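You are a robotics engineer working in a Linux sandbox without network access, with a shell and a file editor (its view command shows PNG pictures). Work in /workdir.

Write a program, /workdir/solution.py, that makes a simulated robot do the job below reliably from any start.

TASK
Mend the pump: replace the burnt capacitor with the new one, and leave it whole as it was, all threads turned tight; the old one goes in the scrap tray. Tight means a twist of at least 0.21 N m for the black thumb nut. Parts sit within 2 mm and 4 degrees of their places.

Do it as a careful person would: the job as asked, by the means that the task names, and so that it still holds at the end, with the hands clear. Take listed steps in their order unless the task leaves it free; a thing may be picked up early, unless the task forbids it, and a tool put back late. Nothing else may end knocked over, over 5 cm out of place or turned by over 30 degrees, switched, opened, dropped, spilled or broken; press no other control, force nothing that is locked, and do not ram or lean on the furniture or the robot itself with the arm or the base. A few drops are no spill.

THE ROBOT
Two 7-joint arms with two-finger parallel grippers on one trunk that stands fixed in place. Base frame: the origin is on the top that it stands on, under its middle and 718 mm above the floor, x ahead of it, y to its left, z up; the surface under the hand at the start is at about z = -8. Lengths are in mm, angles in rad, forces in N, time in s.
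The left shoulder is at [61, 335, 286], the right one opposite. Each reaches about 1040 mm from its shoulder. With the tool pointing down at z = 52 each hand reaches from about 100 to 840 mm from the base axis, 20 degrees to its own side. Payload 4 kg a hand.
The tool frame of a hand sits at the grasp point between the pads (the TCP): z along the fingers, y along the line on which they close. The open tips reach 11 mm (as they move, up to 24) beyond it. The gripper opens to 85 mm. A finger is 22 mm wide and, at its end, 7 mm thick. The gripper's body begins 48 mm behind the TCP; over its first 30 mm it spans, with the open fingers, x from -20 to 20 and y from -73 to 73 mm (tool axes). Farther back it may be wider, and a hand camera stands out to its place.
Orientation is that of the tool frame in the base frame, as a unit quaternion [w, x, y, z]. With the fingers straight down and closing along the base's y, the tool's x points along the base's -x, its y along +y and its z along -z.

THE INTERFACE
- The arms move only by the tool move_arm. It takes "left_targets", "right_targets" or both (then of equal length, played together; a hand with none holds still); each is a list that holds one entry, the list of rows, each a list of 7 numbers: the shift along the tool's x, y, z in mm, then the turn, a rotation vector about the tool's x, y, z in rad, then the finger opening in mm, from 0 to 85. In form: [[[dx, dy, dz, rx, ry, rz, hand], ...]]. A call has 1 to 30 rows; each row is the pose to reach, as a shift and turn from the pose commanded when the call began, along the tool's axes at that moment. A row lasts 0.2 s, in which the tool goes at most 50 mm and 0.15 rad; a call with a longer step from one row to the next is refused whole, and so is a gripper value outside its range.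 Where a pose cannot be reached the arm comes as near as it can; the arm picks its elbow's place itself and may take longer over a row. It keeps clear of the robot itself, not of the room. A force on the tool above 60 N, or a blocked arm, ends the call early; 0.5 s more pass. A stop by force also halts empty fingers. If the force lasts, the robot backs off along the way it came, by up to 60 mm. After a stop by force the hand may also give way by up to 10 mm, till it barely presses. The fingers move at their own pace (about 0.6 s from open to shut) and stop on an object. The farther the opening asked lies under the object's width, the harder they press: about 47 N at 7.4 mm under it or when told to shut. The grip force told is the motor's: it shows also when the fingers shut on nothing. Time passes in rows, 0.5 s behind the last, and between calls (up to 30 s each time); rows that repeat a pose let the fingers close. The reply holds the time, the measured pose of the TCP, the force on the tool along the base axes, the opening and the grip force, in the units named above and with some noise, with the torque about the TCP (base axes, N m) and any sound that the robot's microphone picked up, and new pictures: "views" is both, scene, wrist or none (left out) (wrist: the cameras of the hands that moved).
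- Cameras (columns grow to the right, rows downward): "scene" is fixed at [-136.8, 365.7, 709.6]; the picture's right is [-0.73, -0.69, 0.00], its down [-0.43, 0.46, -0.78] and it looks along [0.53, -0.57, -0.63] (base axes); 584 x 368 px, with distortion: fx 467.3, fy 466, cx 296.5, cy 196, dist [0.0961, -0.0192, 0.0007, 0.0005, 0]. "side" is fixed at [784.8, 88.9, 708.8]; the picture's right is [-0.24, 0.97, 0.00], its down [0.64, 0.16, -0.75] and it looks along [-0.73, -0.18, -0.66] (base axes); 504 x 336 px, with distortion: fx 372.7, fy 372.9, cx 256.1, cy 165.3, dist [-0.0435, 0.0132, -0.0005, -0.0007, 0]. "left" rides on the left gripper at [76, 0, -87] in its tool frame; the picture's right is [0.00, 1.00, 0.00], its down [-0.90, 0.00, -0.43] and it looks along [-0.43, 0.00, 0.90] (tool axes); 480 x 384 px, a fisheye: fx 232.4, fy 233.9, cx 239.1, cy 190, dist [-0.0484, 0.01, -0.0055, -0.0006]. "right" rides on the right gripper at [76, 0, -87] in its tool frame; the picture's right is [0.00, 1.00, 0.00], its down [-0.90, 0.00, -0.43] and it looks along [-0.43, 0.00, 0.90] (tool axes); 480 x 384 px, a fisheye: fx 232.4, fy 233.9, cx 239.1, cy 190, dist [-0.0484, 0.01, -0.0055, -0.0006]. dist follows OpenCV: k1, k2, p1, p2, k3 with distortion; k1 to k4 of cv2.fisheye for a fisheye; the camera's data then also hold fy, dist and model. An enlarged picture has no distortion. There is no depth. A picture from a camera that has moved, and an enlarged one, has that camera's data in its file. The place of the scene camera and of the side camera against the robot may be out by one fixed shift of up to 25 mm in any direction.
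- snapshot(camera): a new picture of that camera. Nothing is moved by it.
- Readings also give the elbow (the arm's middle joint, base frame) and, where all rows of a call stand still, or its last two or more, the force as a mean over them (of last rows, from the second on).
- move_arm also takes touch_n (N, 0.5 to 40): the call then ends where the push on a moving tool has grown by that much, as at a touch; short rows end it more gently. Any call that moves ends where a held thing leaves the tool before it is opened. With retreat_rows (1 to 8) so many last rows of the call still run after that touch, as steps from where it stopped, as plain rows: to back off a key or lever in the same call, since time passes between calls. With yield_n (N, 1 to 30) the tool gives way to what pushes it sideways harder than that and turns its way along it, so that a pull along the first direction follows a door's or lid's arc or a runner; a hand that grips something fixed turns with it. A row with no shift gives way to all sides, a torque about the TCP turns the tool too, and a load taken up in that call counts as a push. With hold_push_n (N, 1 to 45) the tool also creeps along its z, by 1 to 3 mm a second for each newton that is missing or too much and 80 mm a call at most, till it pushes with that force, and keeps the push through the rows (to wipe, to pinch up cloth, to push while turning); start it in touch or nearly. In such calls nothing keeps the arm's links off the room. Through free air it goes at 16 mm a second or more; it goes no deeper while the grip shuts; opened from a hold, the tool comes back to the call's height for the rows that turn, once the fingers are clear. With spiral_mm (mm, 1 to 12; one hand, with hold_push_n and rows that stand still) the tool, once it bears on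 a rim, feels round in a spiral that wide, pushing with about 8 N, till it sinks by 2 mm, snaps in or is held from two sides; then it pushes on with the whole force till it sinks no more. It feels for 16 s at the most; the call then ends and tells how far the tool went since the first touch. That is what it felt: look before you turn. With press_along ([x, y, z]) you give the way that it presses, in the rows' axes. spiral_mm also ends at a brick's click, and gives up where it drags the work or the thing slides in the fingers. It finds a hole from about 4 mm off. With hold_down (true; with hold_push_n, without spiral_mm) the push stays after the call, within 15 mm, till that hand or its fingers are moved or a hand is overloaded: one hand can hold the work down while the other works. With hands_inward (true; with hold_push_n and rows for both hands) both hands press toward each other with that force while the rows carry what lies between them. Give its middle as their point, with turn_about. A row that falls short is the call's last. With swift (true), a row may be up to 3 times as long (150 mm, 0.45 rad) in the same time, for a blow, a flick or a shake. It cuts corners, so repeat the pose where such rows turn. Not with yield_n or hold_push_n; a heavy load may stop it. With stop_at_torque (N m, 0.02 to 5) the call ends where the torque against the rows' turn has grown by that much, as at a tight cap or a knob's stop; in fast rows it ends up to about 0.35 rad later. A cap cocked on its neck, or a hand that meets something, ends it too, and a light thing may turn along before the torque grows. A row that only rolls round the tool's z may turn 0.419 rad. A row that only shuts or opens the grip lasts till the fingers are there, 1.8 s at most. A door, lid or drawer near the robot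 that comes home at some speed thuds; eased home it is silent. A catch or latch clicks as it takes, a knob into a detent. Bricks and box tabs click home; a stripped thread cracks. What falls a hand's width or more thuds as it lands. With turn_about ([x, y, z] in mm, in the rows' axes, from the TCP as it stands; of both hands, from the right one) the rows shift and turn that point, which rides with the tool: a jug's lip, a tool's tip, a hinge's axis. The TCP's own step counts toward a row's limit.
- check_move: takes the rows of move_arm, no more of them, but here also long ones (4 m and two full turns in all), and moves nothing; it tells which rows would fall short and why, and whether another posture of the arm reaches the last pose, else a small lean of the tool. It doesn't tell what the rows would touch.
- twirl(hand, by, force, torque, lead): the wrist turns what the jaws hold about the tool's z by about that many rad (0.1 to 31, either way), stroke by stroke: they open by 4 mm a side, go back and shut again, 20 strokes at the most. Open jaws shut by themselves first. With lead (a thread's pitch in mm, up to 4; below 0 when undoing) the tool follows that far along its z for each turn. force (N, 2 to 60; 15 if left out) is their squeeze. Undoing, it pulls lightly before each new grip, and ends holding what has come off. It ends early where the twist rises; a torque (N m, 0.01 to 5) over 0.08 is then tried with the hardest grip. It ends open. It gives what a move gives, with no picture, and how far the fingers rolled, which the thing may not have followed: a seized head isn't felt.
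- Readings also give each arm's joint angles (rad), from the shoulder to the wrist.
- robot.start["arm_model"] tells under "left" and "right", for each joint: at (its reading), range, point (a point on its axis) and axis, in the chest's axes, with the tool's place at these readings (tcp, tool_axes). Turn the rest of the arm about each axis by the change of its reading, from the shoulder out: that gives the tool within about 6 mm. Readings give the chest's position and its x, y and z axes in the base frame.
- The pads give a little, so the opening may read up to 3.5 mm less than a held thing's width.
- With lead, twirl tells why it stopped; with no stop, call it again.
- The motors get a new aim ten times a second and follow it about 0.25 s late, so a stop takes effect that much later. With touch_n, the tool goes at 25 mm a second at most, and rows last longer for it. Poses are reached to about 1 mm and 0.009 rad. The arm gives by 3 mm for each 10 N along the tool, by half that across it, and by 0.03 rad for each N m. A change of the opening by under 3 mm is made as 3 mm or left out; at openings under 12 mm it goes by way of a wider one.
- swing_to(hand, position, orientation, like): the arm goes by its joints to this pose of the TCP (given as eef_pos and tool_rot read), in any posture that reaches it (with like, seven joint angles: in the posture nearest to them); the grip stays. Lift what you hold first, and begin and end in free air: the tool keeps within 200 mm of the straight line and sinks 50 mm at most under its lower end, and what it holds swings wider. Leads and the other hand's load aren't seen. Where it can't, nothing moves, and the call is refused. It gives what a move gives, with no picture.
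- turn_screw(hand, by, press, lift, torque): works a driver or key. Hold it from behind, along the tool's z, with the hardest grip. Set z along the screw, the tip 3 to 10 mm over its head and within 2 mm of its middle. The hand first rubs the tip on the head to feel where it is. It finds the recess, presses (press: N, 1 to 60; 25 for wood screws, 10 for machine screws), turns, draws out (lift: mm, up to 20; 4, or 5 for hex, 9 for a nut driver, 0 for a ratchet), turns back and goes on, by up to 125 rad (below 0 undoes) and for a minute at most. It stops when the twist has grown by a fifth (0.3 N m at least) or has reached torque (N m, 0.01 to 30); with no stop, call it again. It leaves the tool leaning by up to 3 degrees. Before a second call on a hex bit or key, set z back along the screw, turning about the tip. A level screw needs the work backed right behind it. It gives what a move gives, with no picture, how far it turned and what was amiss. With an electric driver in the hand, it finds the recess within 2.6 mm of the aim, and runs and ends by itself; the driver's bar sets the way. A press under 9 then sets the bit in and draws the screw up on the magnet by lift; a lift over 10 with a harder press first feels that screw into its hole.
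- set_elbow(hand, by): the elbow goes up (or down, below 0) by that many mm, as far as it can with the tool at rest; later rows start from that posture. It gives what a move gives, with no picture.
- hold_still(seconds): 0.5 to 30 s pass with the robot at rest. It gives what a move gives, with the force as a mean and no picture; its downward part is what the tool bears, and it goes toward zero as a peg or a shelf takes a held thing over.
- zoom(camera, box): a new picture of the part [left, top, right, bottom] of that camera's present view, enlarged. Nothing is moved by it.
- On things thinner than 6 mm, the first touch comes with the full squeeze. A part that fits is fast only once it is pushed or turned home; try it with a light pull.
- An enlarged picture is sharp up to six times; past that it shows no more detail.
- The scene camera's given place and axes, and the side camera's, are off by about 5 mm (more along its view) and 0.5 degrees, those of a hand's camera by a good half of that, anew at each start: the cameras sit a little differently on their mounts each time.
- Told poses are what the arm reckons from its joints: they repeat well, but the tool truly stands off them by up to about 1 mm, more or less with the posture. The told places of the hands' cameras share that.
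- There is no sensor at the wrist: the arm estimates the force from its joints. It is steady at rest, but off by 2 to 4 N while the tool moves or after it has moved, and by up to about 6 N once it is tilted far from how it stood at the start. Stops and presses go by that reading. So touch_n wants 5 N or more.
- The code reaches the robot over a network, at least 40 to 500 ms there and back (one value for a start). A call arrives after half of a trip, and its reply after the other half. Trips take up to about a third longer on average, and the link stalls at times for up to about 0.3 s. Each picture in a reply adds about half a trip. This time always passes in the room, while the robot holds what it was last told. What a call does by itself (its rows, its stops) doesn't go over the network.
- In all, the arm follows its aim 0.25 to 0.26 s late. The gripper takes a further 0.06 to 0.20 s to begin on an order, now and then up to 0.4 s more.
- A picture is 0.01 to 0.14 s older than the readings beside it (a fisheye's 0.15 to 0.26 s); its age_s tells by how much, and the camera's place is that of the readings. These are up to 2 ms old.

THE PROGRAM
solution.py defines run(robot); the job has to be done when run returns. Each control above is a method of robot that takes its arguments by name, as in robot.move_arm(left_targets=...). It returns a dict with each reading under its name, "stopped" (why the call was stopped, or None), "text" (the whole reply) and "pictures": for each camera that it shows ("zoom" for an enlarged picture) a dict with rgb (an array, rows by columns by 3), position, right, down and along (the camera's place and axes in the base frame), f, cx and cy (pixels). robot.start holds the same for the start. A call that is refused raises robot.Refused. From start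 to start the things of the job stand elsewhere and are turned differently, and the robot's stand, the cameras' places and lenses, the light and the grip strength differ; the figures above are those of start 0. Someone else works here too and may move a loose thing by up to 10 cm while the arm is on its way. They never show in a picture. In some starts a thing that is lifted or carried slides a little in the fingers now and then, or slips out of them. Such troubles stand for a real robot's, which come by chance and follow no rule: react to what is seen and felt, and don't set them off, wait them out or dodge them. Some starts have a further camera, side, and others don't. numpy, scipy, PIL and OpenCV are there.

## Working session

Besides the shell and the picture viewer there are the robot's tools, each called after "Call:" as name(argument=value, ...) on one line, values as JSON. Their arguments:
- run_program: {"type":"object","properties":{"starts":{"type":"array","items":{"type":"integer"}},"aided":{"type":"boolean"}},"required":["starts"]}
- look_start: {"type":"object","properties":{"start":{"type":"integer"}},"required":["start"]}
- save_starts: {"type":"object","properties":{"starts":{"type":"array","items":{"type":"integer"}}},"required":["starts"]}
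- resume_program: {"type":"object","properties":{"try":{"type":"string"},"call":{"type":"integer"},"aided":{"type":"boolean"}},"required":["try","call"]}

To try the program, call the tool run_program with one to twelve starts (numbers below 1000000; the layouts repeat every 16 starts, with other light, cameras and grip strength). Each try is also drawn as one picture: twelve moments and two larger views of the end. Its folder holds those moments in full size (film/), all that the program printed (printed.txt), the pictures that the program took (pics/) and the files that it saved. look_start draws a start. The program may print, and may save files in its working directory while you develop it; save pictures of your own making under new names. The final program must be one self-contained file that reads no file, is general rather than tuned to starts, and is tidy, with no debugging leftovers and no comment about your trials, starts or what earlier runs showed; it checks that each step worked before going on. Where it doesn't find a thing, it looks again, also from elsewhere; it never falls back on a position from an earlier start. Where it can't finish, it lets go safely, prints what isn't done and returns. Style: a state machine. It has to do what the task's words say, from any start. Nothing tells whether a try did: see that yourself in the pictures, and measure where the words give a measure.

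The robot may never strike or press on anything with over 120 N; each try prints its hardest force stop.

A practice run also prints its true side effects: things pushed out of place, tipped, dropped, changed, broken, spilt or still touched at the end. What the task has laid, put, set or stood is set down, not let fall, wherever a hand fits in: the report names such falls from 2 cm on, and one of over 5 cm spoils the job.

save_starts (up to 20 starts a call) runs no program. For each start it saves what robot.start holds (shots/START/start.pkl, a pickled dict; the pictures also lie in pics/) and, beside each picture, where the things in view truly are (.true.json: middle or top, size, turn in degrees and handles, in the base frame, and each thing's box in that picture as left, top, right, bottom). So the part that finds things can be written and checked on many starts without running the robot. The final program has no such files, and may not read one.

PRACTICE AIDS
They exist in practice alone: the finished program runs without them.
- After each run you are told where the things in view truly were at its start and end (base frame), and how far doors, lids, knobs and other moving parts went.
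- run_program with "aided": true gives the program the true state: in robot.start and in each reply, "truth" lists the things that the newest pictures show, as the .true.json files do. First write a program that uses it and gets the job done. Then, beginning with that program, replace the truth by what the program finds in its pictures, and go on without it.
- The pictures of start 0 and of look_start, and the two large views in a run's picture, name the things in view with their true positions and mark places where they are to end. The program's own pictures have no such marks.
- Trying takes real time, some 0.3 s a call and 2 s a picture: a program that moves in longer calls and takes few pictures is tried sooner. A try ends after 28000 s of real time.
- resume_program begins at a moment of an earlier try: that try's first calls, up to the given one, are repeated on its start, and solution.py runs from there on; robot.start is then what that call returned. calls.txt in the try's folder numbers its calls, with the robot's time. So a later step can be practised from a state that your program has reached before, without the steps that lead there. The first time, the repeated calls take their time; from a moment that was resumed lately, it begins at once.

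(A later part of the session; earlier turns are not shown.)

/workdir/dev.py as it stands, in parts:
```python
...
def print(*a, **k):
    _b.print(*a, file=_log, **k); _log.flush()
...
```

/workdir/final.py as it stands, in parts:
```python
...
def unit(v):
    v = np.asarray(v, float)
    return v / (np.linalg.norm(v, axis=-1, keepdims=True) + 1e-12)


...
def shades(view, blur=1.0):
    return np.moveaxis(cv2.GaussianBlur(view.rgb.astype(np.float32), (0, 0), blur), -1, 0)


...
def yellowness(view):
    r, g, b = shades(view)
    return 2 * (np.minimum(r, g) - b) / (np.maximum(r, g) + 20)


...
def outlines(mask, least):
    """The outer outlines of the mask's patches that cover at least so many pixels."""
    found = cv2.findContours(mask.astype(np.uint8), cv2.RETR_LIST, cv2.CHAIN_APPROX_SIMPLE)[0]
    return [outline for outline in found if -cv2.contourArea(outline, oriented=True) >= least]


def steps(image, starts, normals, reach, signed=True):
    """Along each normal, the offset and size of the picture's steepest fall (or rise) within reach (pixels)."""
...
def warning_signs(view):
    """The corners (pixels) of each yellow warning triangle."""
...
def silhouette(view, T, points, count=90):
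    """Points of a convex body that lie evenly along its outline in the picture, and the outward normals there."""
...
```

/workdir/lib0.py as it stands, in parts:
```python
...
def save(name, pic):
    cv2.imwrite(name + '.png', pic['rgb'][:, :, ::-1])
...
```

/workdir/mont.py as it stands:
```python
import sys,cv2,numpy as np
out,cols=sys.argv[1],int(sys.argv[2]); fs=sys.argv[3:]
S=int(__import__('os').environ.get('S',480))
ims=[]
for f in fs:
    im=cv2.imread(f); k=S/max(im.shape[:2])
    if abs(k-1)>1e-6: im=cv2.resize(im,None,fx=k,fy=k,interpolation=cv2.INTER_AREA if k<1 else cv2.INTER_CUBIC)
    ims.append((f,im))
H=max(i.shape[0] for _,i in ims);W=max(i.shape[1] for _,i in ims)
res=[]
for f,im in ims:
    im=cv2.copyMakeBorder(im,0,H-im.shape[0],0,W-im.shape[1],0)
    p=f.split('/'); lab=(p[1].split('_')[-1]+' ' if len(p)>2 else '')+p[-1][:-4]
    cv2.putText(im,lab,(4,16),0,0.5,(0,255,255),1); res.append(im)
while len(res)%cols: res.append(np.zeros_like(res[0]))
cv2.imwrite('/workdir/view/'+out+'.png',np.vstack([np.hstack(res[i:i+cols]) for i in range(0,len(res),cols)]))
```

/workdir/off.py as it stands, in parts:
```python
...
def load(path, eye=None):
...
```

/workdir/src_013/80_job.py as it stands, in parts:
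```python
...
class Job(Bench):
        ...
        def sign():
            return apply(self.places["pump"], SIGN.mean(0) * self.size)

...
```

View /workdir/runs/057_start326/film.png

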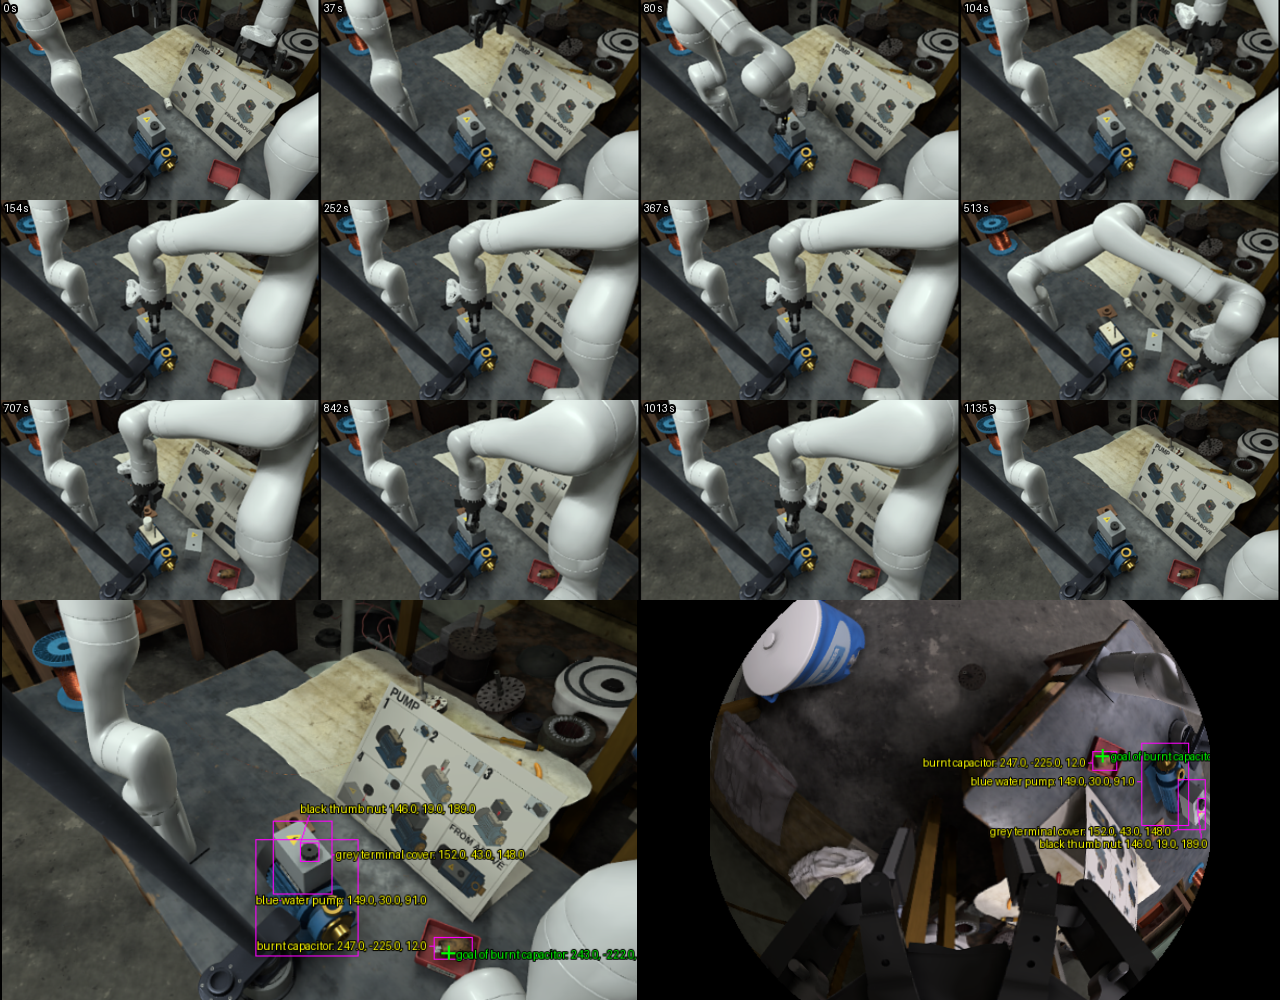

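```bash
cd /workdir && ls runs/057_start324/film | tail -3; F=""; for d in runs/057_*; do F="$F $d/film/$(ls $d/film | tail -1)"; done; S=330 python3 mont.py ends057 4 $F; python3 - <<'EOF'
import glob
for f in sorted(glob.glob('runs/057_*/calls.txt')):
    L=[l.split() for l in open(f) if l[0].isdigit()]
    k=max(i for i,l in enumerate(L) if 'twirl' in l)
    print(f.split('/')[1], 'calls after last twirl', len(L)-k-1)
EOF
ls runs/057_start324/pics | grep png | tr '\n' ' '
```

```text
09_857s.png
10_1006s.png
11_1151s.png
057_start316 calls after last twirl 39
057_start317 calls after last twirl 39
057_start318 calls after last twirl 39
057_start319 calls after last twirl 39
057_start320 calls after last twirl 39
057_start321 calls after last twirl 44
057_start322 calls after last twirl 39
057_start323 calls after last twirl 40
057_start324 calls after last twirl 38
057_start325 calls after last twirl 39
057_start326 calls after last twirl 40
057_start327 calls after last twirl 39
000_left.png 000_right.png 000_scene.png 000_side.png 005_right.png 009_right.png 012_right.png 014_right.png 017_left.png 021_left.png 023_left.png 026_left.png 028_zoom.png 035_zoom.png 038_zoom.png 040_zoom.png 047_zoom.png 052_zoom.png 055_zoom.png 057_zoom.png 061_zoom.png 071_zoom.png 074_zoom.png 078_zoom.png 081_zoom.png 084_zoom.png 087_zoom.png 091_zoom.png 094_zoom.png 102_zoom.png 103_zoom.png 145_zoom.png 156_zoom.png 158_zoom.png 161_zoom.png 163_zoom.png 171_zoom.png 187_zoom.png 214_zoom.png 224_zoom.png 225_zoom.png 229_zoom.png 234_zoom.png 240_zoom.png 248_zoom.png 250_zoom.png 258_zoom.png 259_zoom.png 268_zoom.png 271_zoom.png 283_zoom.png 285_zoom.png 286_zoom.png 294_zoom.png 296_zoom.png 326_zoom.png 328_zoom.png 336_zoom.png 340_zoom.png 351_zoom.png 354_zoom.png 366_zoom.png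 369_zoom.png 391_zoom.png 392_zoom.png 455_zoom.png 456_zoom.png 
```

View /workdir/view/ends057.png

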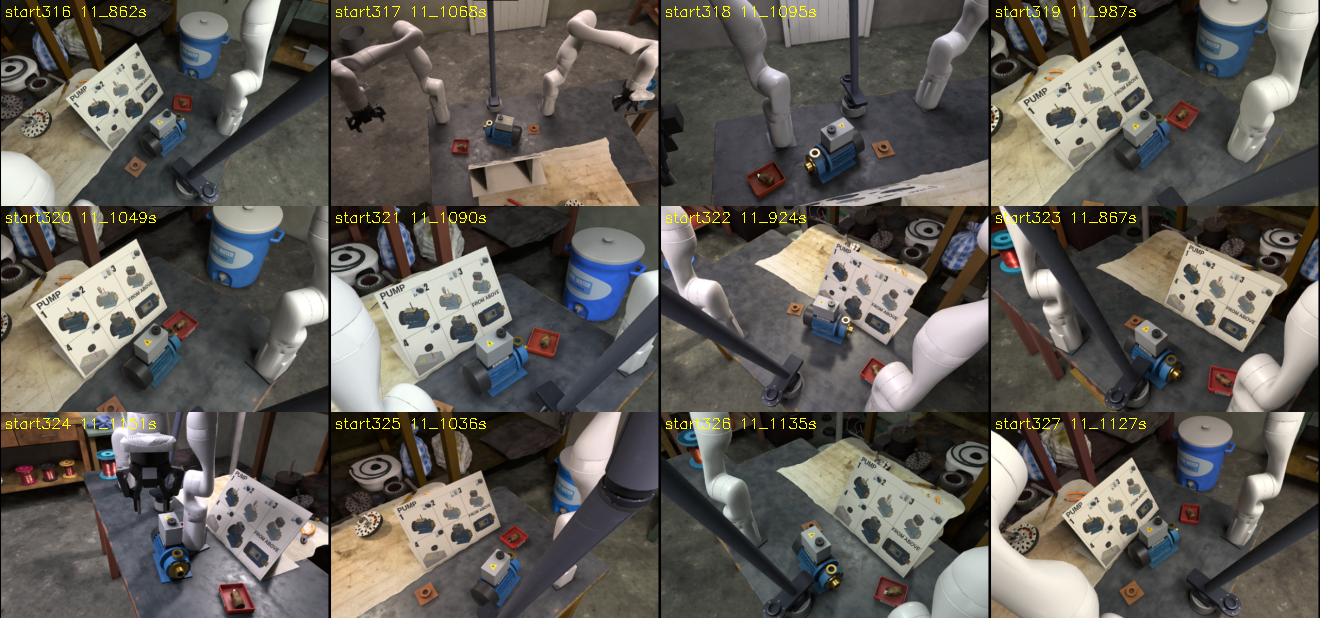

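```bash
cd /workdir && P=runs/057_start324/pics; S=330 python3 mont.py c324 4 $P/158_zoom.png $P/161_zoom.png $P/163_zoom.png $P/171_zoom.png $P/326_zoom.png $P/328_zoom.png $P/336_zoom.png $P/340_zoom.png; grep -n zoom runs/057_start324/calls.txt | sed -n 20,70p | tr '\n' ';'
```

```text
110:110 394.1 s zoom;120:120 424.9 s zoom;122:122 427.3 s zoom;124:124 429.6 s zoom;126:126 432.0 s zoom;134:134 444.4 s zoom;148:148 489.9 s zoom;173:173 551.6 s zoom;182:182 572.6 s zoom;183:183 573.1 s zoom;187:187 583.9 s zoom;191:191 597.1 s zoom;197:197 608.2 s zoom;204:204 627.3 s zoom;206:206 634.3 s zoom;214:214 649.0 s zoom;215:215 654.0 s zoom;223:223 670.1 s zoom;226:226 679.6 s zoom;237:237 696.5 s zoom;239:239 699.5 s zoom;240:240 700.0 s zoom;247:247 736.7 s zoom;249:249 740.9 s zoom;278:278 797.7 s zoom;280:280 800.9 s zoom;288:288 813.5 s zoom;291:291 822.6 s zoom;302:302 844.2 s zoom;305:305 851.4 s zoom;316:316 875.7 s zoom;319:319 880.9 s zoom;339:339 955.1 s zoom;340:340 955.7 s zoom;400:400 1147.3 s zoom;401:401 1147.8 s zoom;
```

View /workdir/view/c324.png

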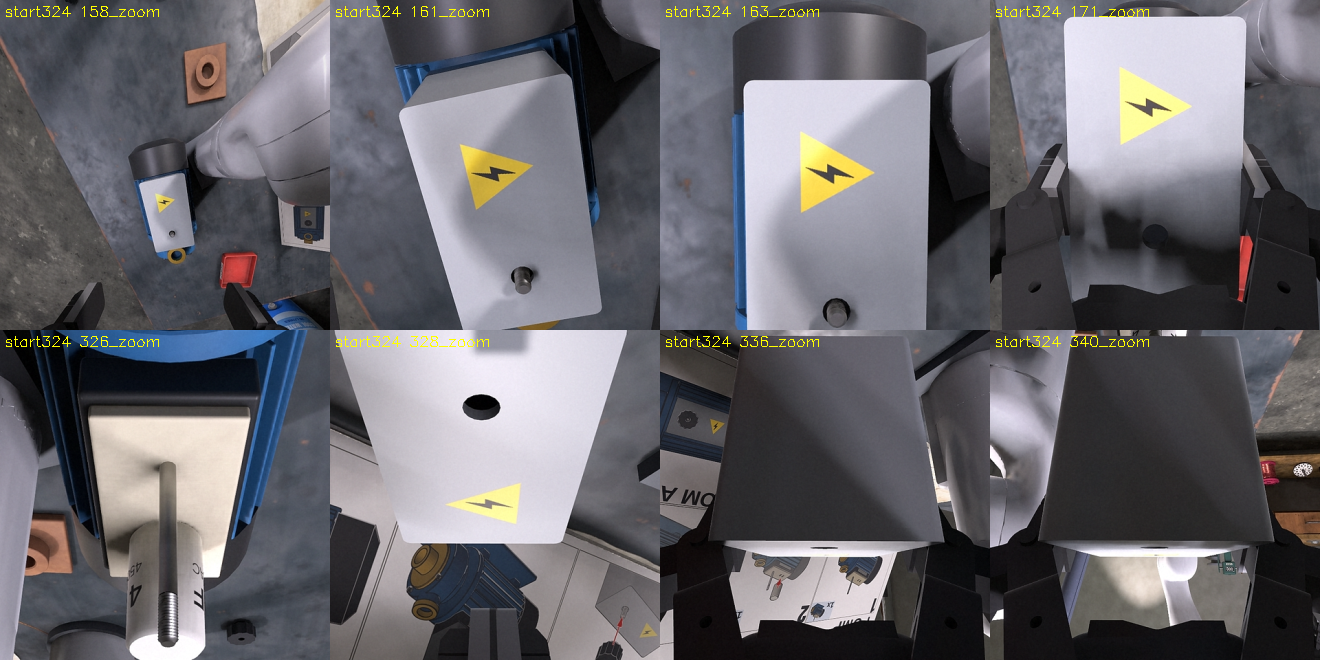

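```bash
cd /workdir && P=runs/057_start324/pics; S=440 python3 mont.py c324b 2 $P/156_zoom.png $P/163_zoom.png; sed -n 195,270p src/50_see.py; cat src/40_eye.py; cat $P/156_zoom.json
```

```text
        if reach:
            offsets, falls = steps(self.images[k], pixels, normals, reach, self.signed)
            return points, normals, pixels + offsets[:, None] * normals, np.clip(falls / 0.05, 0, 1)
        slack *= self.scales[k]
        shifts = np.mgrid[-slack:slack:2, -slack:slack:2].reshape(2, -1).T
        scores = edge_scores(self.slopes[k], pixels + shifts[:, None], normals, self.signed)
        return points, normals, pixels + shifts[scores.argmax()], np.ones(len(points))

    def settle(self, start, slack):
        x = np.r_[start, np.zeros(3 * len(self.views) - 3)]
        for reach in (None, 8, 5, 3, 2, 2):
            points, *rest = zip(*(self.matches(x, k, reach, slack) for k in range(len(self.views))))
            normals, wanted, weights = map(np.concatenate, rest)

            def misses(x):
                return ((np.vstack([self.pixels(x, *each) for each in enumerate(points)]) - wanted) * normals).sum(1)

            J = (np.array([misses(x + d) for d in np.eye(len(x)) * 1e-4]) - misses(x)).T * 1e4
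            for _ in range(4):
                miss = misses(x)
                w = 0.1 * weights / (1 + (miss / (0.3 * reach)) ** 2) if reach else 0.1 * weights
                x = x - np.linalg.solve(J.T @ (J * w[:, None]) + np.eye(len(x)), J.T @ (w * miss) + x * bool(reach))
        return float(np.mean(np.exp(-(misses(x) / self.tolerance) ** 2) * weights)), tuple(x[:6])

    def best(self, slack):
        """The pose, which may look slack mm off at first, and how much of the edges was found (0 to 1)."""
        found, x = self.settle(np.zeros(6), slack)
        starts = qmc.Halton(6, scramble=False)
        for count, width in ((30, 1.7), (12, 0.8), (8, 0.3)):
            others = [self.settle(x + width * (2 * start - 1), slack) for start in starts.random(count)]
            found, x = max((found, x), *others)
        return self.pose(np.array(x)), found


def sign_near(view, T, size):
    """The corners, in the order of SIGN, of the warning sign that looks most like that of a cover at T, or None."""
    expected = view.project(apply(T, SIGN * size))
    signs = [np.roll(corners, k, 0) for corners in warning_signs(view) for k in range(3)]
    return min(signs, key=lambda corners: np.linalg.norm(corners - expected), default=None)


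def fit_sign(view, corners, T, size, spread):
    """The cover's pose near T that puts its warning sign on these corners, and the miss in pixels."""
    def misses(x):
        return np.r_[(view.project(apply(nudged(T, x * spread), SIGN * size)) - corners).ravel(), 0.4 * x]

    step = least_squares(misses, np.zeros(6)).x
    return nudged(T, step * spread), np.linalg.norm(misses(step))


def signed_covers(view, height, size, doubt, sway):
    """The poses in which a cover with its top near this height, and tilted by about the sway, bears a sign in view."""
    for corners in (np.roll(corners, k, 0) for corners in warning_signs(view) for k in range(3)):
        places = view.at_height(corners, height)
        T = upright(places.mean(0), bearing(places[1] - places[2])) @ pose(-SIGN.mean(0) * size)
        T, miss = fit_sign(view, corners, T, size, np.array([30, 30, doubt, sway, sway, 0.5]))
        if miss < 3:
            yield T


def level_cover(view, height, size, doubt):
    """The pose of a cover in view that stands upright with its top near this height, or None."""
    slopes = np.gradient(lightness(view, 2.5))[::-1]
    top = size * oblong(COVER_MIDDLE * X, COVER_LENGTH, COVER_WIDTH)
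    best, cover = 0.2, None
    for T in signed_covers(view, height, size, doubt, 0.004):
        points, normals = silhouette(view, T, top)
        score = edge_scores(slopes, view.project(apply(T, points)), normals, signed=False)
        if score > best:
            best, cover = score, T
    return cover


def right_way_up(view, T, size, likely):
    """Of the cover's four poses that fill the same box as T, one that has its sign where the view allows;
    of these the nearest to the likely pose."""


# ---------------------------------------------------------------- cameras

class View:
    """A picture of a hand camera. Its pose is the told one, put right by the eye's calibration."""

    def __init__(self, picture, eye):
        self.rgb, self.eye, self.tool = picture["rgb"], eye, eye.arm.pose
        self.told = frame(picture["position"], picture["along"], picture["right"])
        self.focal = np.array([picture["f"], picture.get("fy", picture["f"])])
        self.centre = np.array([picture["cx"], picture["cy"]])
        self.bend = picture["dist"] if picture.get("model") == "fisheye" else None

    @property
    def pose(self):
        return nudged(self.told, self.eye.correction)

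    def within(self, T):
        """The same view, with its place given in the frame T."""
        view = copy.copy(self)
        view.told = inverse(T) @ self.told
        return view

    def nearest_first(self, *poses):
        return sorted(poses, key=lambda T: gap(T, self.pose)[0])

    def project(self, points, camera=None):
        p = apply(inverse(self.pose if camera is None else camera), points)
        if self.bend is None:
            return self.centre + self.focal * p[..., :2] / np.maximum(p[..., 2:], 1e-3)
        off = np.hypot(p[..., :1], p[..., 1:2]) + 1e-9
        angle = np.minimum(np.arctan2(off, p[..., 2:]), 1.4)
        return self.centre + self.focal * p[..., :2] / off * angle * np.polyval([*self.bend[::-1], 1], angle ** 2)

    def rays(self, pixels):
        p = (np.asarray(pixels, float) - self.centre) / self.focal
        if self.bend is not None:
            bent = angle = np.linalg.norm(p, axis=-1, keepdims=True) + 1e-9
            for _ in range(6):
                angle = bent / np.polyval([*self.bend[::-1], 1], angle ** 2)
            p = p / bent * np.tan(angle)
        return unit(np.concatenate([p, np.ones_like(p[..., :1])], -1)) @ self.pose[:3, :3].T

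    def at_height(self, pixels, z):
        rays, origin = self.rays(pixels), self.pose[:3, 3]
        return origin + rays * (z - origin[2]) / rays[..., 2:]


class Eye:
    def __init__(self, arm, picture):
        self.arm, self.correction = arm, np.zeros(6)
        self.first = View(picture, self)
        self.mount = inverse(arm.pose) @ self.first.told

    def look(self):
        return View(self.arm.rig.call("snapshot", camera=self.arm.name)["pictures"][self.arm.name], self)

    def zoom(self, point, radius):
        """An enlarged picture of the ball of that radius round the point."""
        camera = nudged(self.arm.pose @ self.mount, self.correction)
        middle = self.first.project(point, camera)
        half = np.clip(self.first.focal[0] * radius / np.linalg.norm(point - camera[:3, 3]), 25, 130)
        size = np.array(self.first.rgb.shape[1::-1])
        middle = np.clip(middle, half, size - half)
        box = [int(round(v)) for v in (*(middle - half), *(middle + half))]
        return View(self.arm.rig.call("zoom", camera=self.arm.name, box=box)["pictures"]["zoom"], self)

{"position": [197.1, 337.2, 366.6], "right": [-0.9498, 0.3129, -0.0019], "down": [0.3112, 0.9449, 0.1015], "along": [0.0335, 0.0958, -0.9948], "f": 757.9, "cx": 232.4, "cy": 327.3, "age_s": 0.175}
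```

View /workdir/view/c324b.png

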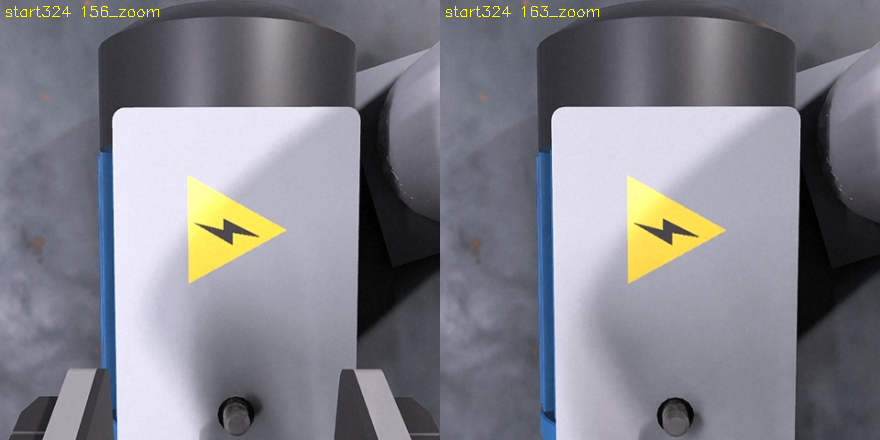

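```bash
cd /workdir && grep -n "def warning_signs" -B14 -A36 src/50_see.py; grep -n "def steps" -A16 src/50_see.py; cat > t/ws.py <<'EOF'
import sys,types,numpy as np
sys.path.insert(0,'/workdir')
from PIL import Image
import final as F
np.set_printoptions(precision=1,suppress=True)
for f in sys.argv[1:]:
    v=types.SimpleNamespace(rgb=np.array(Image.open(f).convert('RGB')))
    print(f,v.rgb.shape,[c.tolist() and c for c in F.warning_signs(v)])
EOF
python3 t/ws.py runs/057_start324/pics/{156,161,163}_zoom.png
```

```text
51-
52-
53-def steps(image, starts, normals, reach, signed=True):
54-    """Along each normal, the offset and size of the picture's steepest fall (or rise) within reach (pixels)."""
55-    offsets = np.arange(-reach - 1.0, reach + 1.1, 0.5)
56-    profile = sample(image, starts[:, None] + offsets[:, None] * normals[:, None])
57-    fall = np.nan_to_num(profile[:, :-2] - profile[:, 2:])
58-    fall = fall if signed else np.abs(fall)
59-    best = fall[:, 1:-1].argmax(1) + 1
60-    before, peak, after = (fall[np.arange(len(fall)), best + k] for k in (-1, 0, 1))
61-    fine = np.clip(0.5 * (after - before) / np.maximum(2 * peak - before - after, 1e-6), -1, 1)
62-    return offsets[best + 1] + 0.5 * fine, peak
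63-
64-
65:def warning_signs(view):
66-    """The corners (pixels) of each yellow warning triangle."""
67-    yellow, (red, _, blue) = yellowness(view), shades(view)
68-    signs = []
69-    for outline in (outline for level in (0.66, 0.44, 0.9, 0.28) for outline in outlines(yellow > level, 300)):
70-        hull = cv2.convexHull(outline)
71-        corners = cv2.approxPolyDP(hull, 0.06 * cv2.arcLength(hull, True), True)[:, 0].astype(float)
72-        if len(corners) != 3 or any(np.linalg.norm((sign - corners).mean(0)) < 8 for sign in signs):
73-            continue
74-        area = np.linalg.det(corners[1:] - corners[0]) / 2
75-        if not 0.8 < cv2.contourArea(outline) / abs(area) < 1.35:
76-            continue
77-        corners = corners[::int(np.sign(area))]
78-        for reach in (5, 2):
79-            sides = []
80-            for a, b in zip(corners, np.roll(corners, -1, 0)):
81-                along = a + np.linspace(0.12, 0.88, 30)[:, None] * (b - a)
82-                normal = np.tile(unit(b - a)[::-1] * [1, -1], (30, 1))
83-                edge = along + steps(-blue / np.maximum(red, 1), along, normal, reach)[0][:, None] * normal
84-                dx, dy, x, y = cv2.fitLine(edge.astype(np.float32), cv2.DIST_HUBER, 0.4, 0.01, 0.001).ravel()
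85-                sides.append([dy, -dx, y * dx - x * dy])
86-            corners = np.cross(np.roll(sides, 1, 0), sides)
87-            corners = corners[:, :2] / corners[:, 2:]
88-        signs.append(corners)
89-    return signs
90-
91-
92-def silhouette(view, T, points, count=90):
93-    """Points of a convex body that lie evenly along its outline in the picture, and the outward normals there."""
94-    pixels = view.project(apply(T, points))
95-    hull = cv2.convexHull(pixels.astype(np.float32), returnPoints=False).ravel()
96-    ahead = np.roll(hull, -1)
97-    edges = pixels[ahead] - pixels[hull]
98-    lengths = np.linalg.norm(edges, axis=1) + 1e-9
99-    ends = np.cumsum(lengths)
100-    marks = (np.arange(count) + 0.5) / count * ends[-1]
101-    k = np.searchsorted(ends, marks)
53:def steps(image, starts, normals, reach, signed=True):
54-    """Along each normal, the offset and size of the picture's steepest fall (or rise) within reach (pixels)."""
55-    offsets = np.arange(-reach - 1.0, reach + 1.1, 0.5)
56-    profile = sample(image, starts[:, None] + offsets[:, None] * normals[:, None])
57-    fall = np.nan_to_num(profile[:, :-2] - profile[:, 2:])
58-    fall = fall if signed else np.abs(fall)
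59-    best = fall[:, 1:-1].argmax(1) + 1
60-    before, peak, after = (fall[np.arange(len(fall)), best + k] for k in (-1, 0, 1))
61-    fine = np.clip(0.5 * (after - before) / np.maximum(2 * peak - before - after, 1e-6), -1, 1)
62-    return offsets[best + 1] + 0.5 * fine, peak
63-
64-
65-def warning_signs(view):
66-    """The corners (pixels) of each yellow warning triangle."""
67-    yellow, (red, _, blue) = yellowness(view), shades(view)
68-    signs = []
69-    for outline in (outline for level in (0.66, 0.44, 0.9, 0.28) for outline in outlines(yellow > level, 300)):
runs/057_start324/pics/156_zoom.png (480, 480, 3) [array([[313.5, 250.6],
       [196.5, 314.6],
       [222.1, 200.3]], dtype=float32)]
runs/057_start324/pics/161_zoom.png (480, 480, 3) [array([[187.5, 208.4],
       [296.3, 239.8],
       [211.8, 306. ]], dtype=float32), array([[337.7, 464.6],
       [322.7, 476.5],
       [254.2, 479. ]], dtype=float32)]
runs/057_start324/pics/163_zoom.png (480, 480, 3) [array([[204.1, 310.3],
       [203.5, 190. ],
       [313. , 250.7]], dtype=float32)]
```

```bash
cd /workdir && cat > e9.py <<'EOF'
f='/workdir/src/50_see.py'
s=open(f).read()
a=s.index('def warning_signs(view):'); b=s.index('def silhouette(')
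s=s[:a]+'''def sharpened(image, corners):
    """The corners of a polygon whose sides are moved onto the image's edges, and how plain its faintest side is."""
    for reach in (5, 2):
        sides, plain = [], np.inf
        for a, b in zip(corners, np.roll(corners, -1, 0)):
            along = a + np.linspace(0.12, 0.88, 30)[:, None] * (b - a)
            normal = np.tile(unit(b - a)[::-1] * [1, -1], (30, 1))
            offsets, falls = steps(image, along, normal, reach)
            edge = along + offsets[:, None] * normal
            dx, dy, x, y = cv2.fitLine(edge.astype(np.float32), cv2.DIST_HUBER, 0.4, 0.01, 0.001).ravel()
            sides.append([dy, -dx, y * dx - x * dy])
            plain = min(plain, falls.mean())
        corners = np.cross(np.roll(sides, 1, 0), sides)
        corners = corners[:, :2] / corners[:, 2:]
    return corners, plain


def warning_signs(view):
    """The corners (pixels) of each yellow warning triangle; glare may cut one short, so its plainest form counts."""
    yellow, (red, _, blue) = yellowness(view), shades(view)
    forms, signs = [], []
    for outline in (outline for level in (0.66, 0.44, 0.9, 0.28) for outline in outlines(yellow > level, 300)):
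        hull = cv2.convexHull(outline)
        corners = cv2.approxPolyDP(hull, 0.06 * cv2.arcLength(hull, True), True)[:, 0].astype(float)
        area = np.linalg.det(corners[1:] - corners[0]) / 2 if len(corners) == 3 else np.inf
        if 0.8 < cv2.contourArea(outline) / abs(area) < 1.35:
            forms.append(sharpened(-blue / np.maximum(red, 1), corners[::int(np.sign(area))]))
    for corners, _ in sorted(forms, key=lambda form: -form[1]):
        if all(np.linalg.norm((sign - corners).mean(0)) > 8 for sign in signs):
            signs.append(corners)
    return signs


'''+s[b:]
open(f,'w').write(s)
EOF
python3 e9.py; awk 'length>120' src/*.py; cat src/*.py > cand.py; ls runs/*/pics/*_zoom.png | wc -l
cat > t/ws2.py <<'EOF'
import sys,glob,types,pickle,numpy as np
sys.path.insert(0,'/workdir')
from PIL import Image
import final as F, cand as C
files=sorted(glob.glob('runs/*/pics/*_zoom.png'))[int(sys.argv[1])::2]
out=[]
for f in files:
    v=types.SimpleNamespace(rgb=np.array(Image.open(f).convert('RGB')))
    a,b=F.warning_signs(v),C.warning_signs(v)
    if a or b: out.append((f,a,b))
pickle.dump(out,open(f't/ws2_{sys.argv[1]}.pk','wb'))
print(len(files),len(out))
EOF
export OMP_NUM_THREADS=1; (timeout 3000 python3 t/ws2.py 0 & timeout 3000 python3 t/ws2.py 1; wait) 2>&1 | tail
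```

```text
12120
6060 3913
6060 3955
```

```bash
cd /workdir && cat > t/ws3.py <<'EOF'
import pickle,numpy as np,cv2
from PIL import Image
R=pickle.load(open('t/ws2_0.pk','rb'))+pickle.load(open('t/ws2_1.pk','rb'))
def d(a,b): return min(np.linalg.norm(np.roll(a,k,0)-b,axis=1).max() for k in range(3))
D=[];odd=[]
for f,a,b in R:
    m=max([min([d(x,y) for y in b],default=999) for x in a]+[min([d(x,y) for y in a],default=999) for x in b])
    D.append(m)
    if m>1.5: odd.append((m,f,a,b))
D=np.array(D); print(len(D),np.percentile(D,[50,90,95,99]),len(odd))
# keep those whose differing triangle is fat (a real sign)
def fat(c):
    s=np.linalg.norm(c-np.roll(c,1,0),axis=1); return abs(np.linalg.det(c[1:]-c[0]))/s.max()**2>0.45 and s.min()>45
tiles=[]
for m,f,a,b in sorted(odd,key=lambda o:-o[0]):
    for x in a:
        e=min([d(x,y) for y in b],default=999)
        if e>1.5 and fat(x):
            im=np.array(Image.open(f).convert('RGB')); c=x.mean(0); r=np.linalg.norm(x-c,axis=1).max()*1.3
            k=80/r; M=np.array([[k,0,80-k*c[0]],[0,k,80-k*c[1]]]); t=cv2.warpAffine(im,M,(160,160))
            for S,col in ((a,(255,0,0)),(b,(0,160,0))):
                for y in S: cv2.polylines(t,[np.int32(((y-c)*k+80)*16)],True,col,1,cv2.LINE_AA,4)
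            cv2.putText(t,'%s %.1f'%(f.split('/')[1][-3:],e),(2,12),0,0.4,(0,0,255),1)
            tiles.append(t)
print(len(tiles))
tiles=tiles[:40]; tiles+= [np.zeros_like(tiles[0])]*(-len(tiles)%8)
Image.fromarray(np.vstack([np.hstack(tiles[i:i+8]) for i in range(0,len(tiles),8)])).save('view/ws3.png')
EOF
python3 t/ws3.py
```

```text
7868 [ 0.0790542   0.2695175   0.79955389 18.22334255] 335
91
```

View /workdir/view/ws3.png

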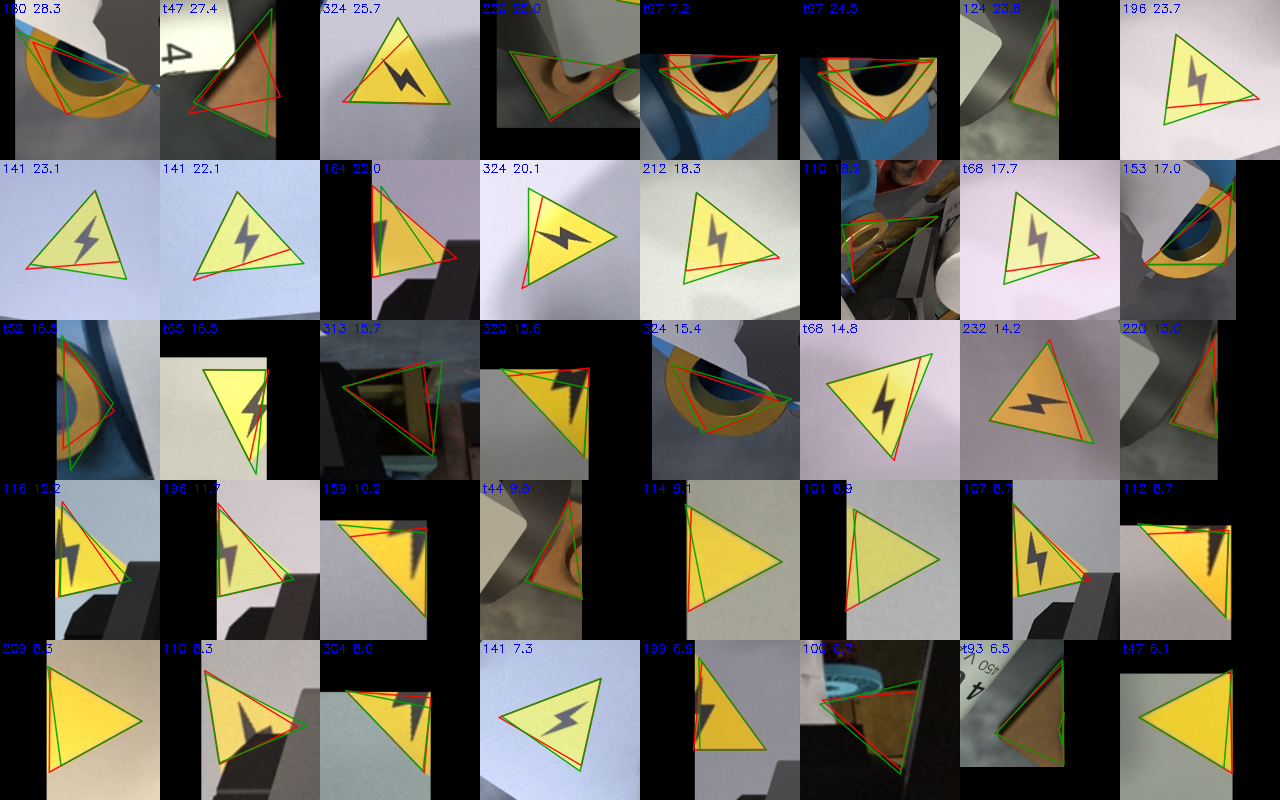

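```bash
cd /workdir && export OMP_NUM_THREADS=1 && python3 t/dry.py 8 2>&1 | tail -2 | cut -c1-250; cat src/*.py > solution.py && cp solution.py final.py && rm -f cand.py && rm -rf src_058 && cp -r src src_058 && md5sum solution.py && python3 t/ws.py runs/057_start324/pics/156_zoom.png
```

```text
8 1 right {'l': 8, 'r': 8} 325 10s nut [162. 208.] cover [ 33. 130.] press [ -8. -14.] z[-0.3  0.8 -0.5] meet [116.  68. 291.] TROUBLE tighten: the nut is not tight yet @['tighten']
8cb41b7ec23549524884a2ddcc69a9d3  solution.py
runs/057_start324/pics/156_zoom.png (480, 480, 3) [array([[204.4, 190.6],
       [313.4, 250.6],
       [204.8, 310. ]], dtype=float32)]
```

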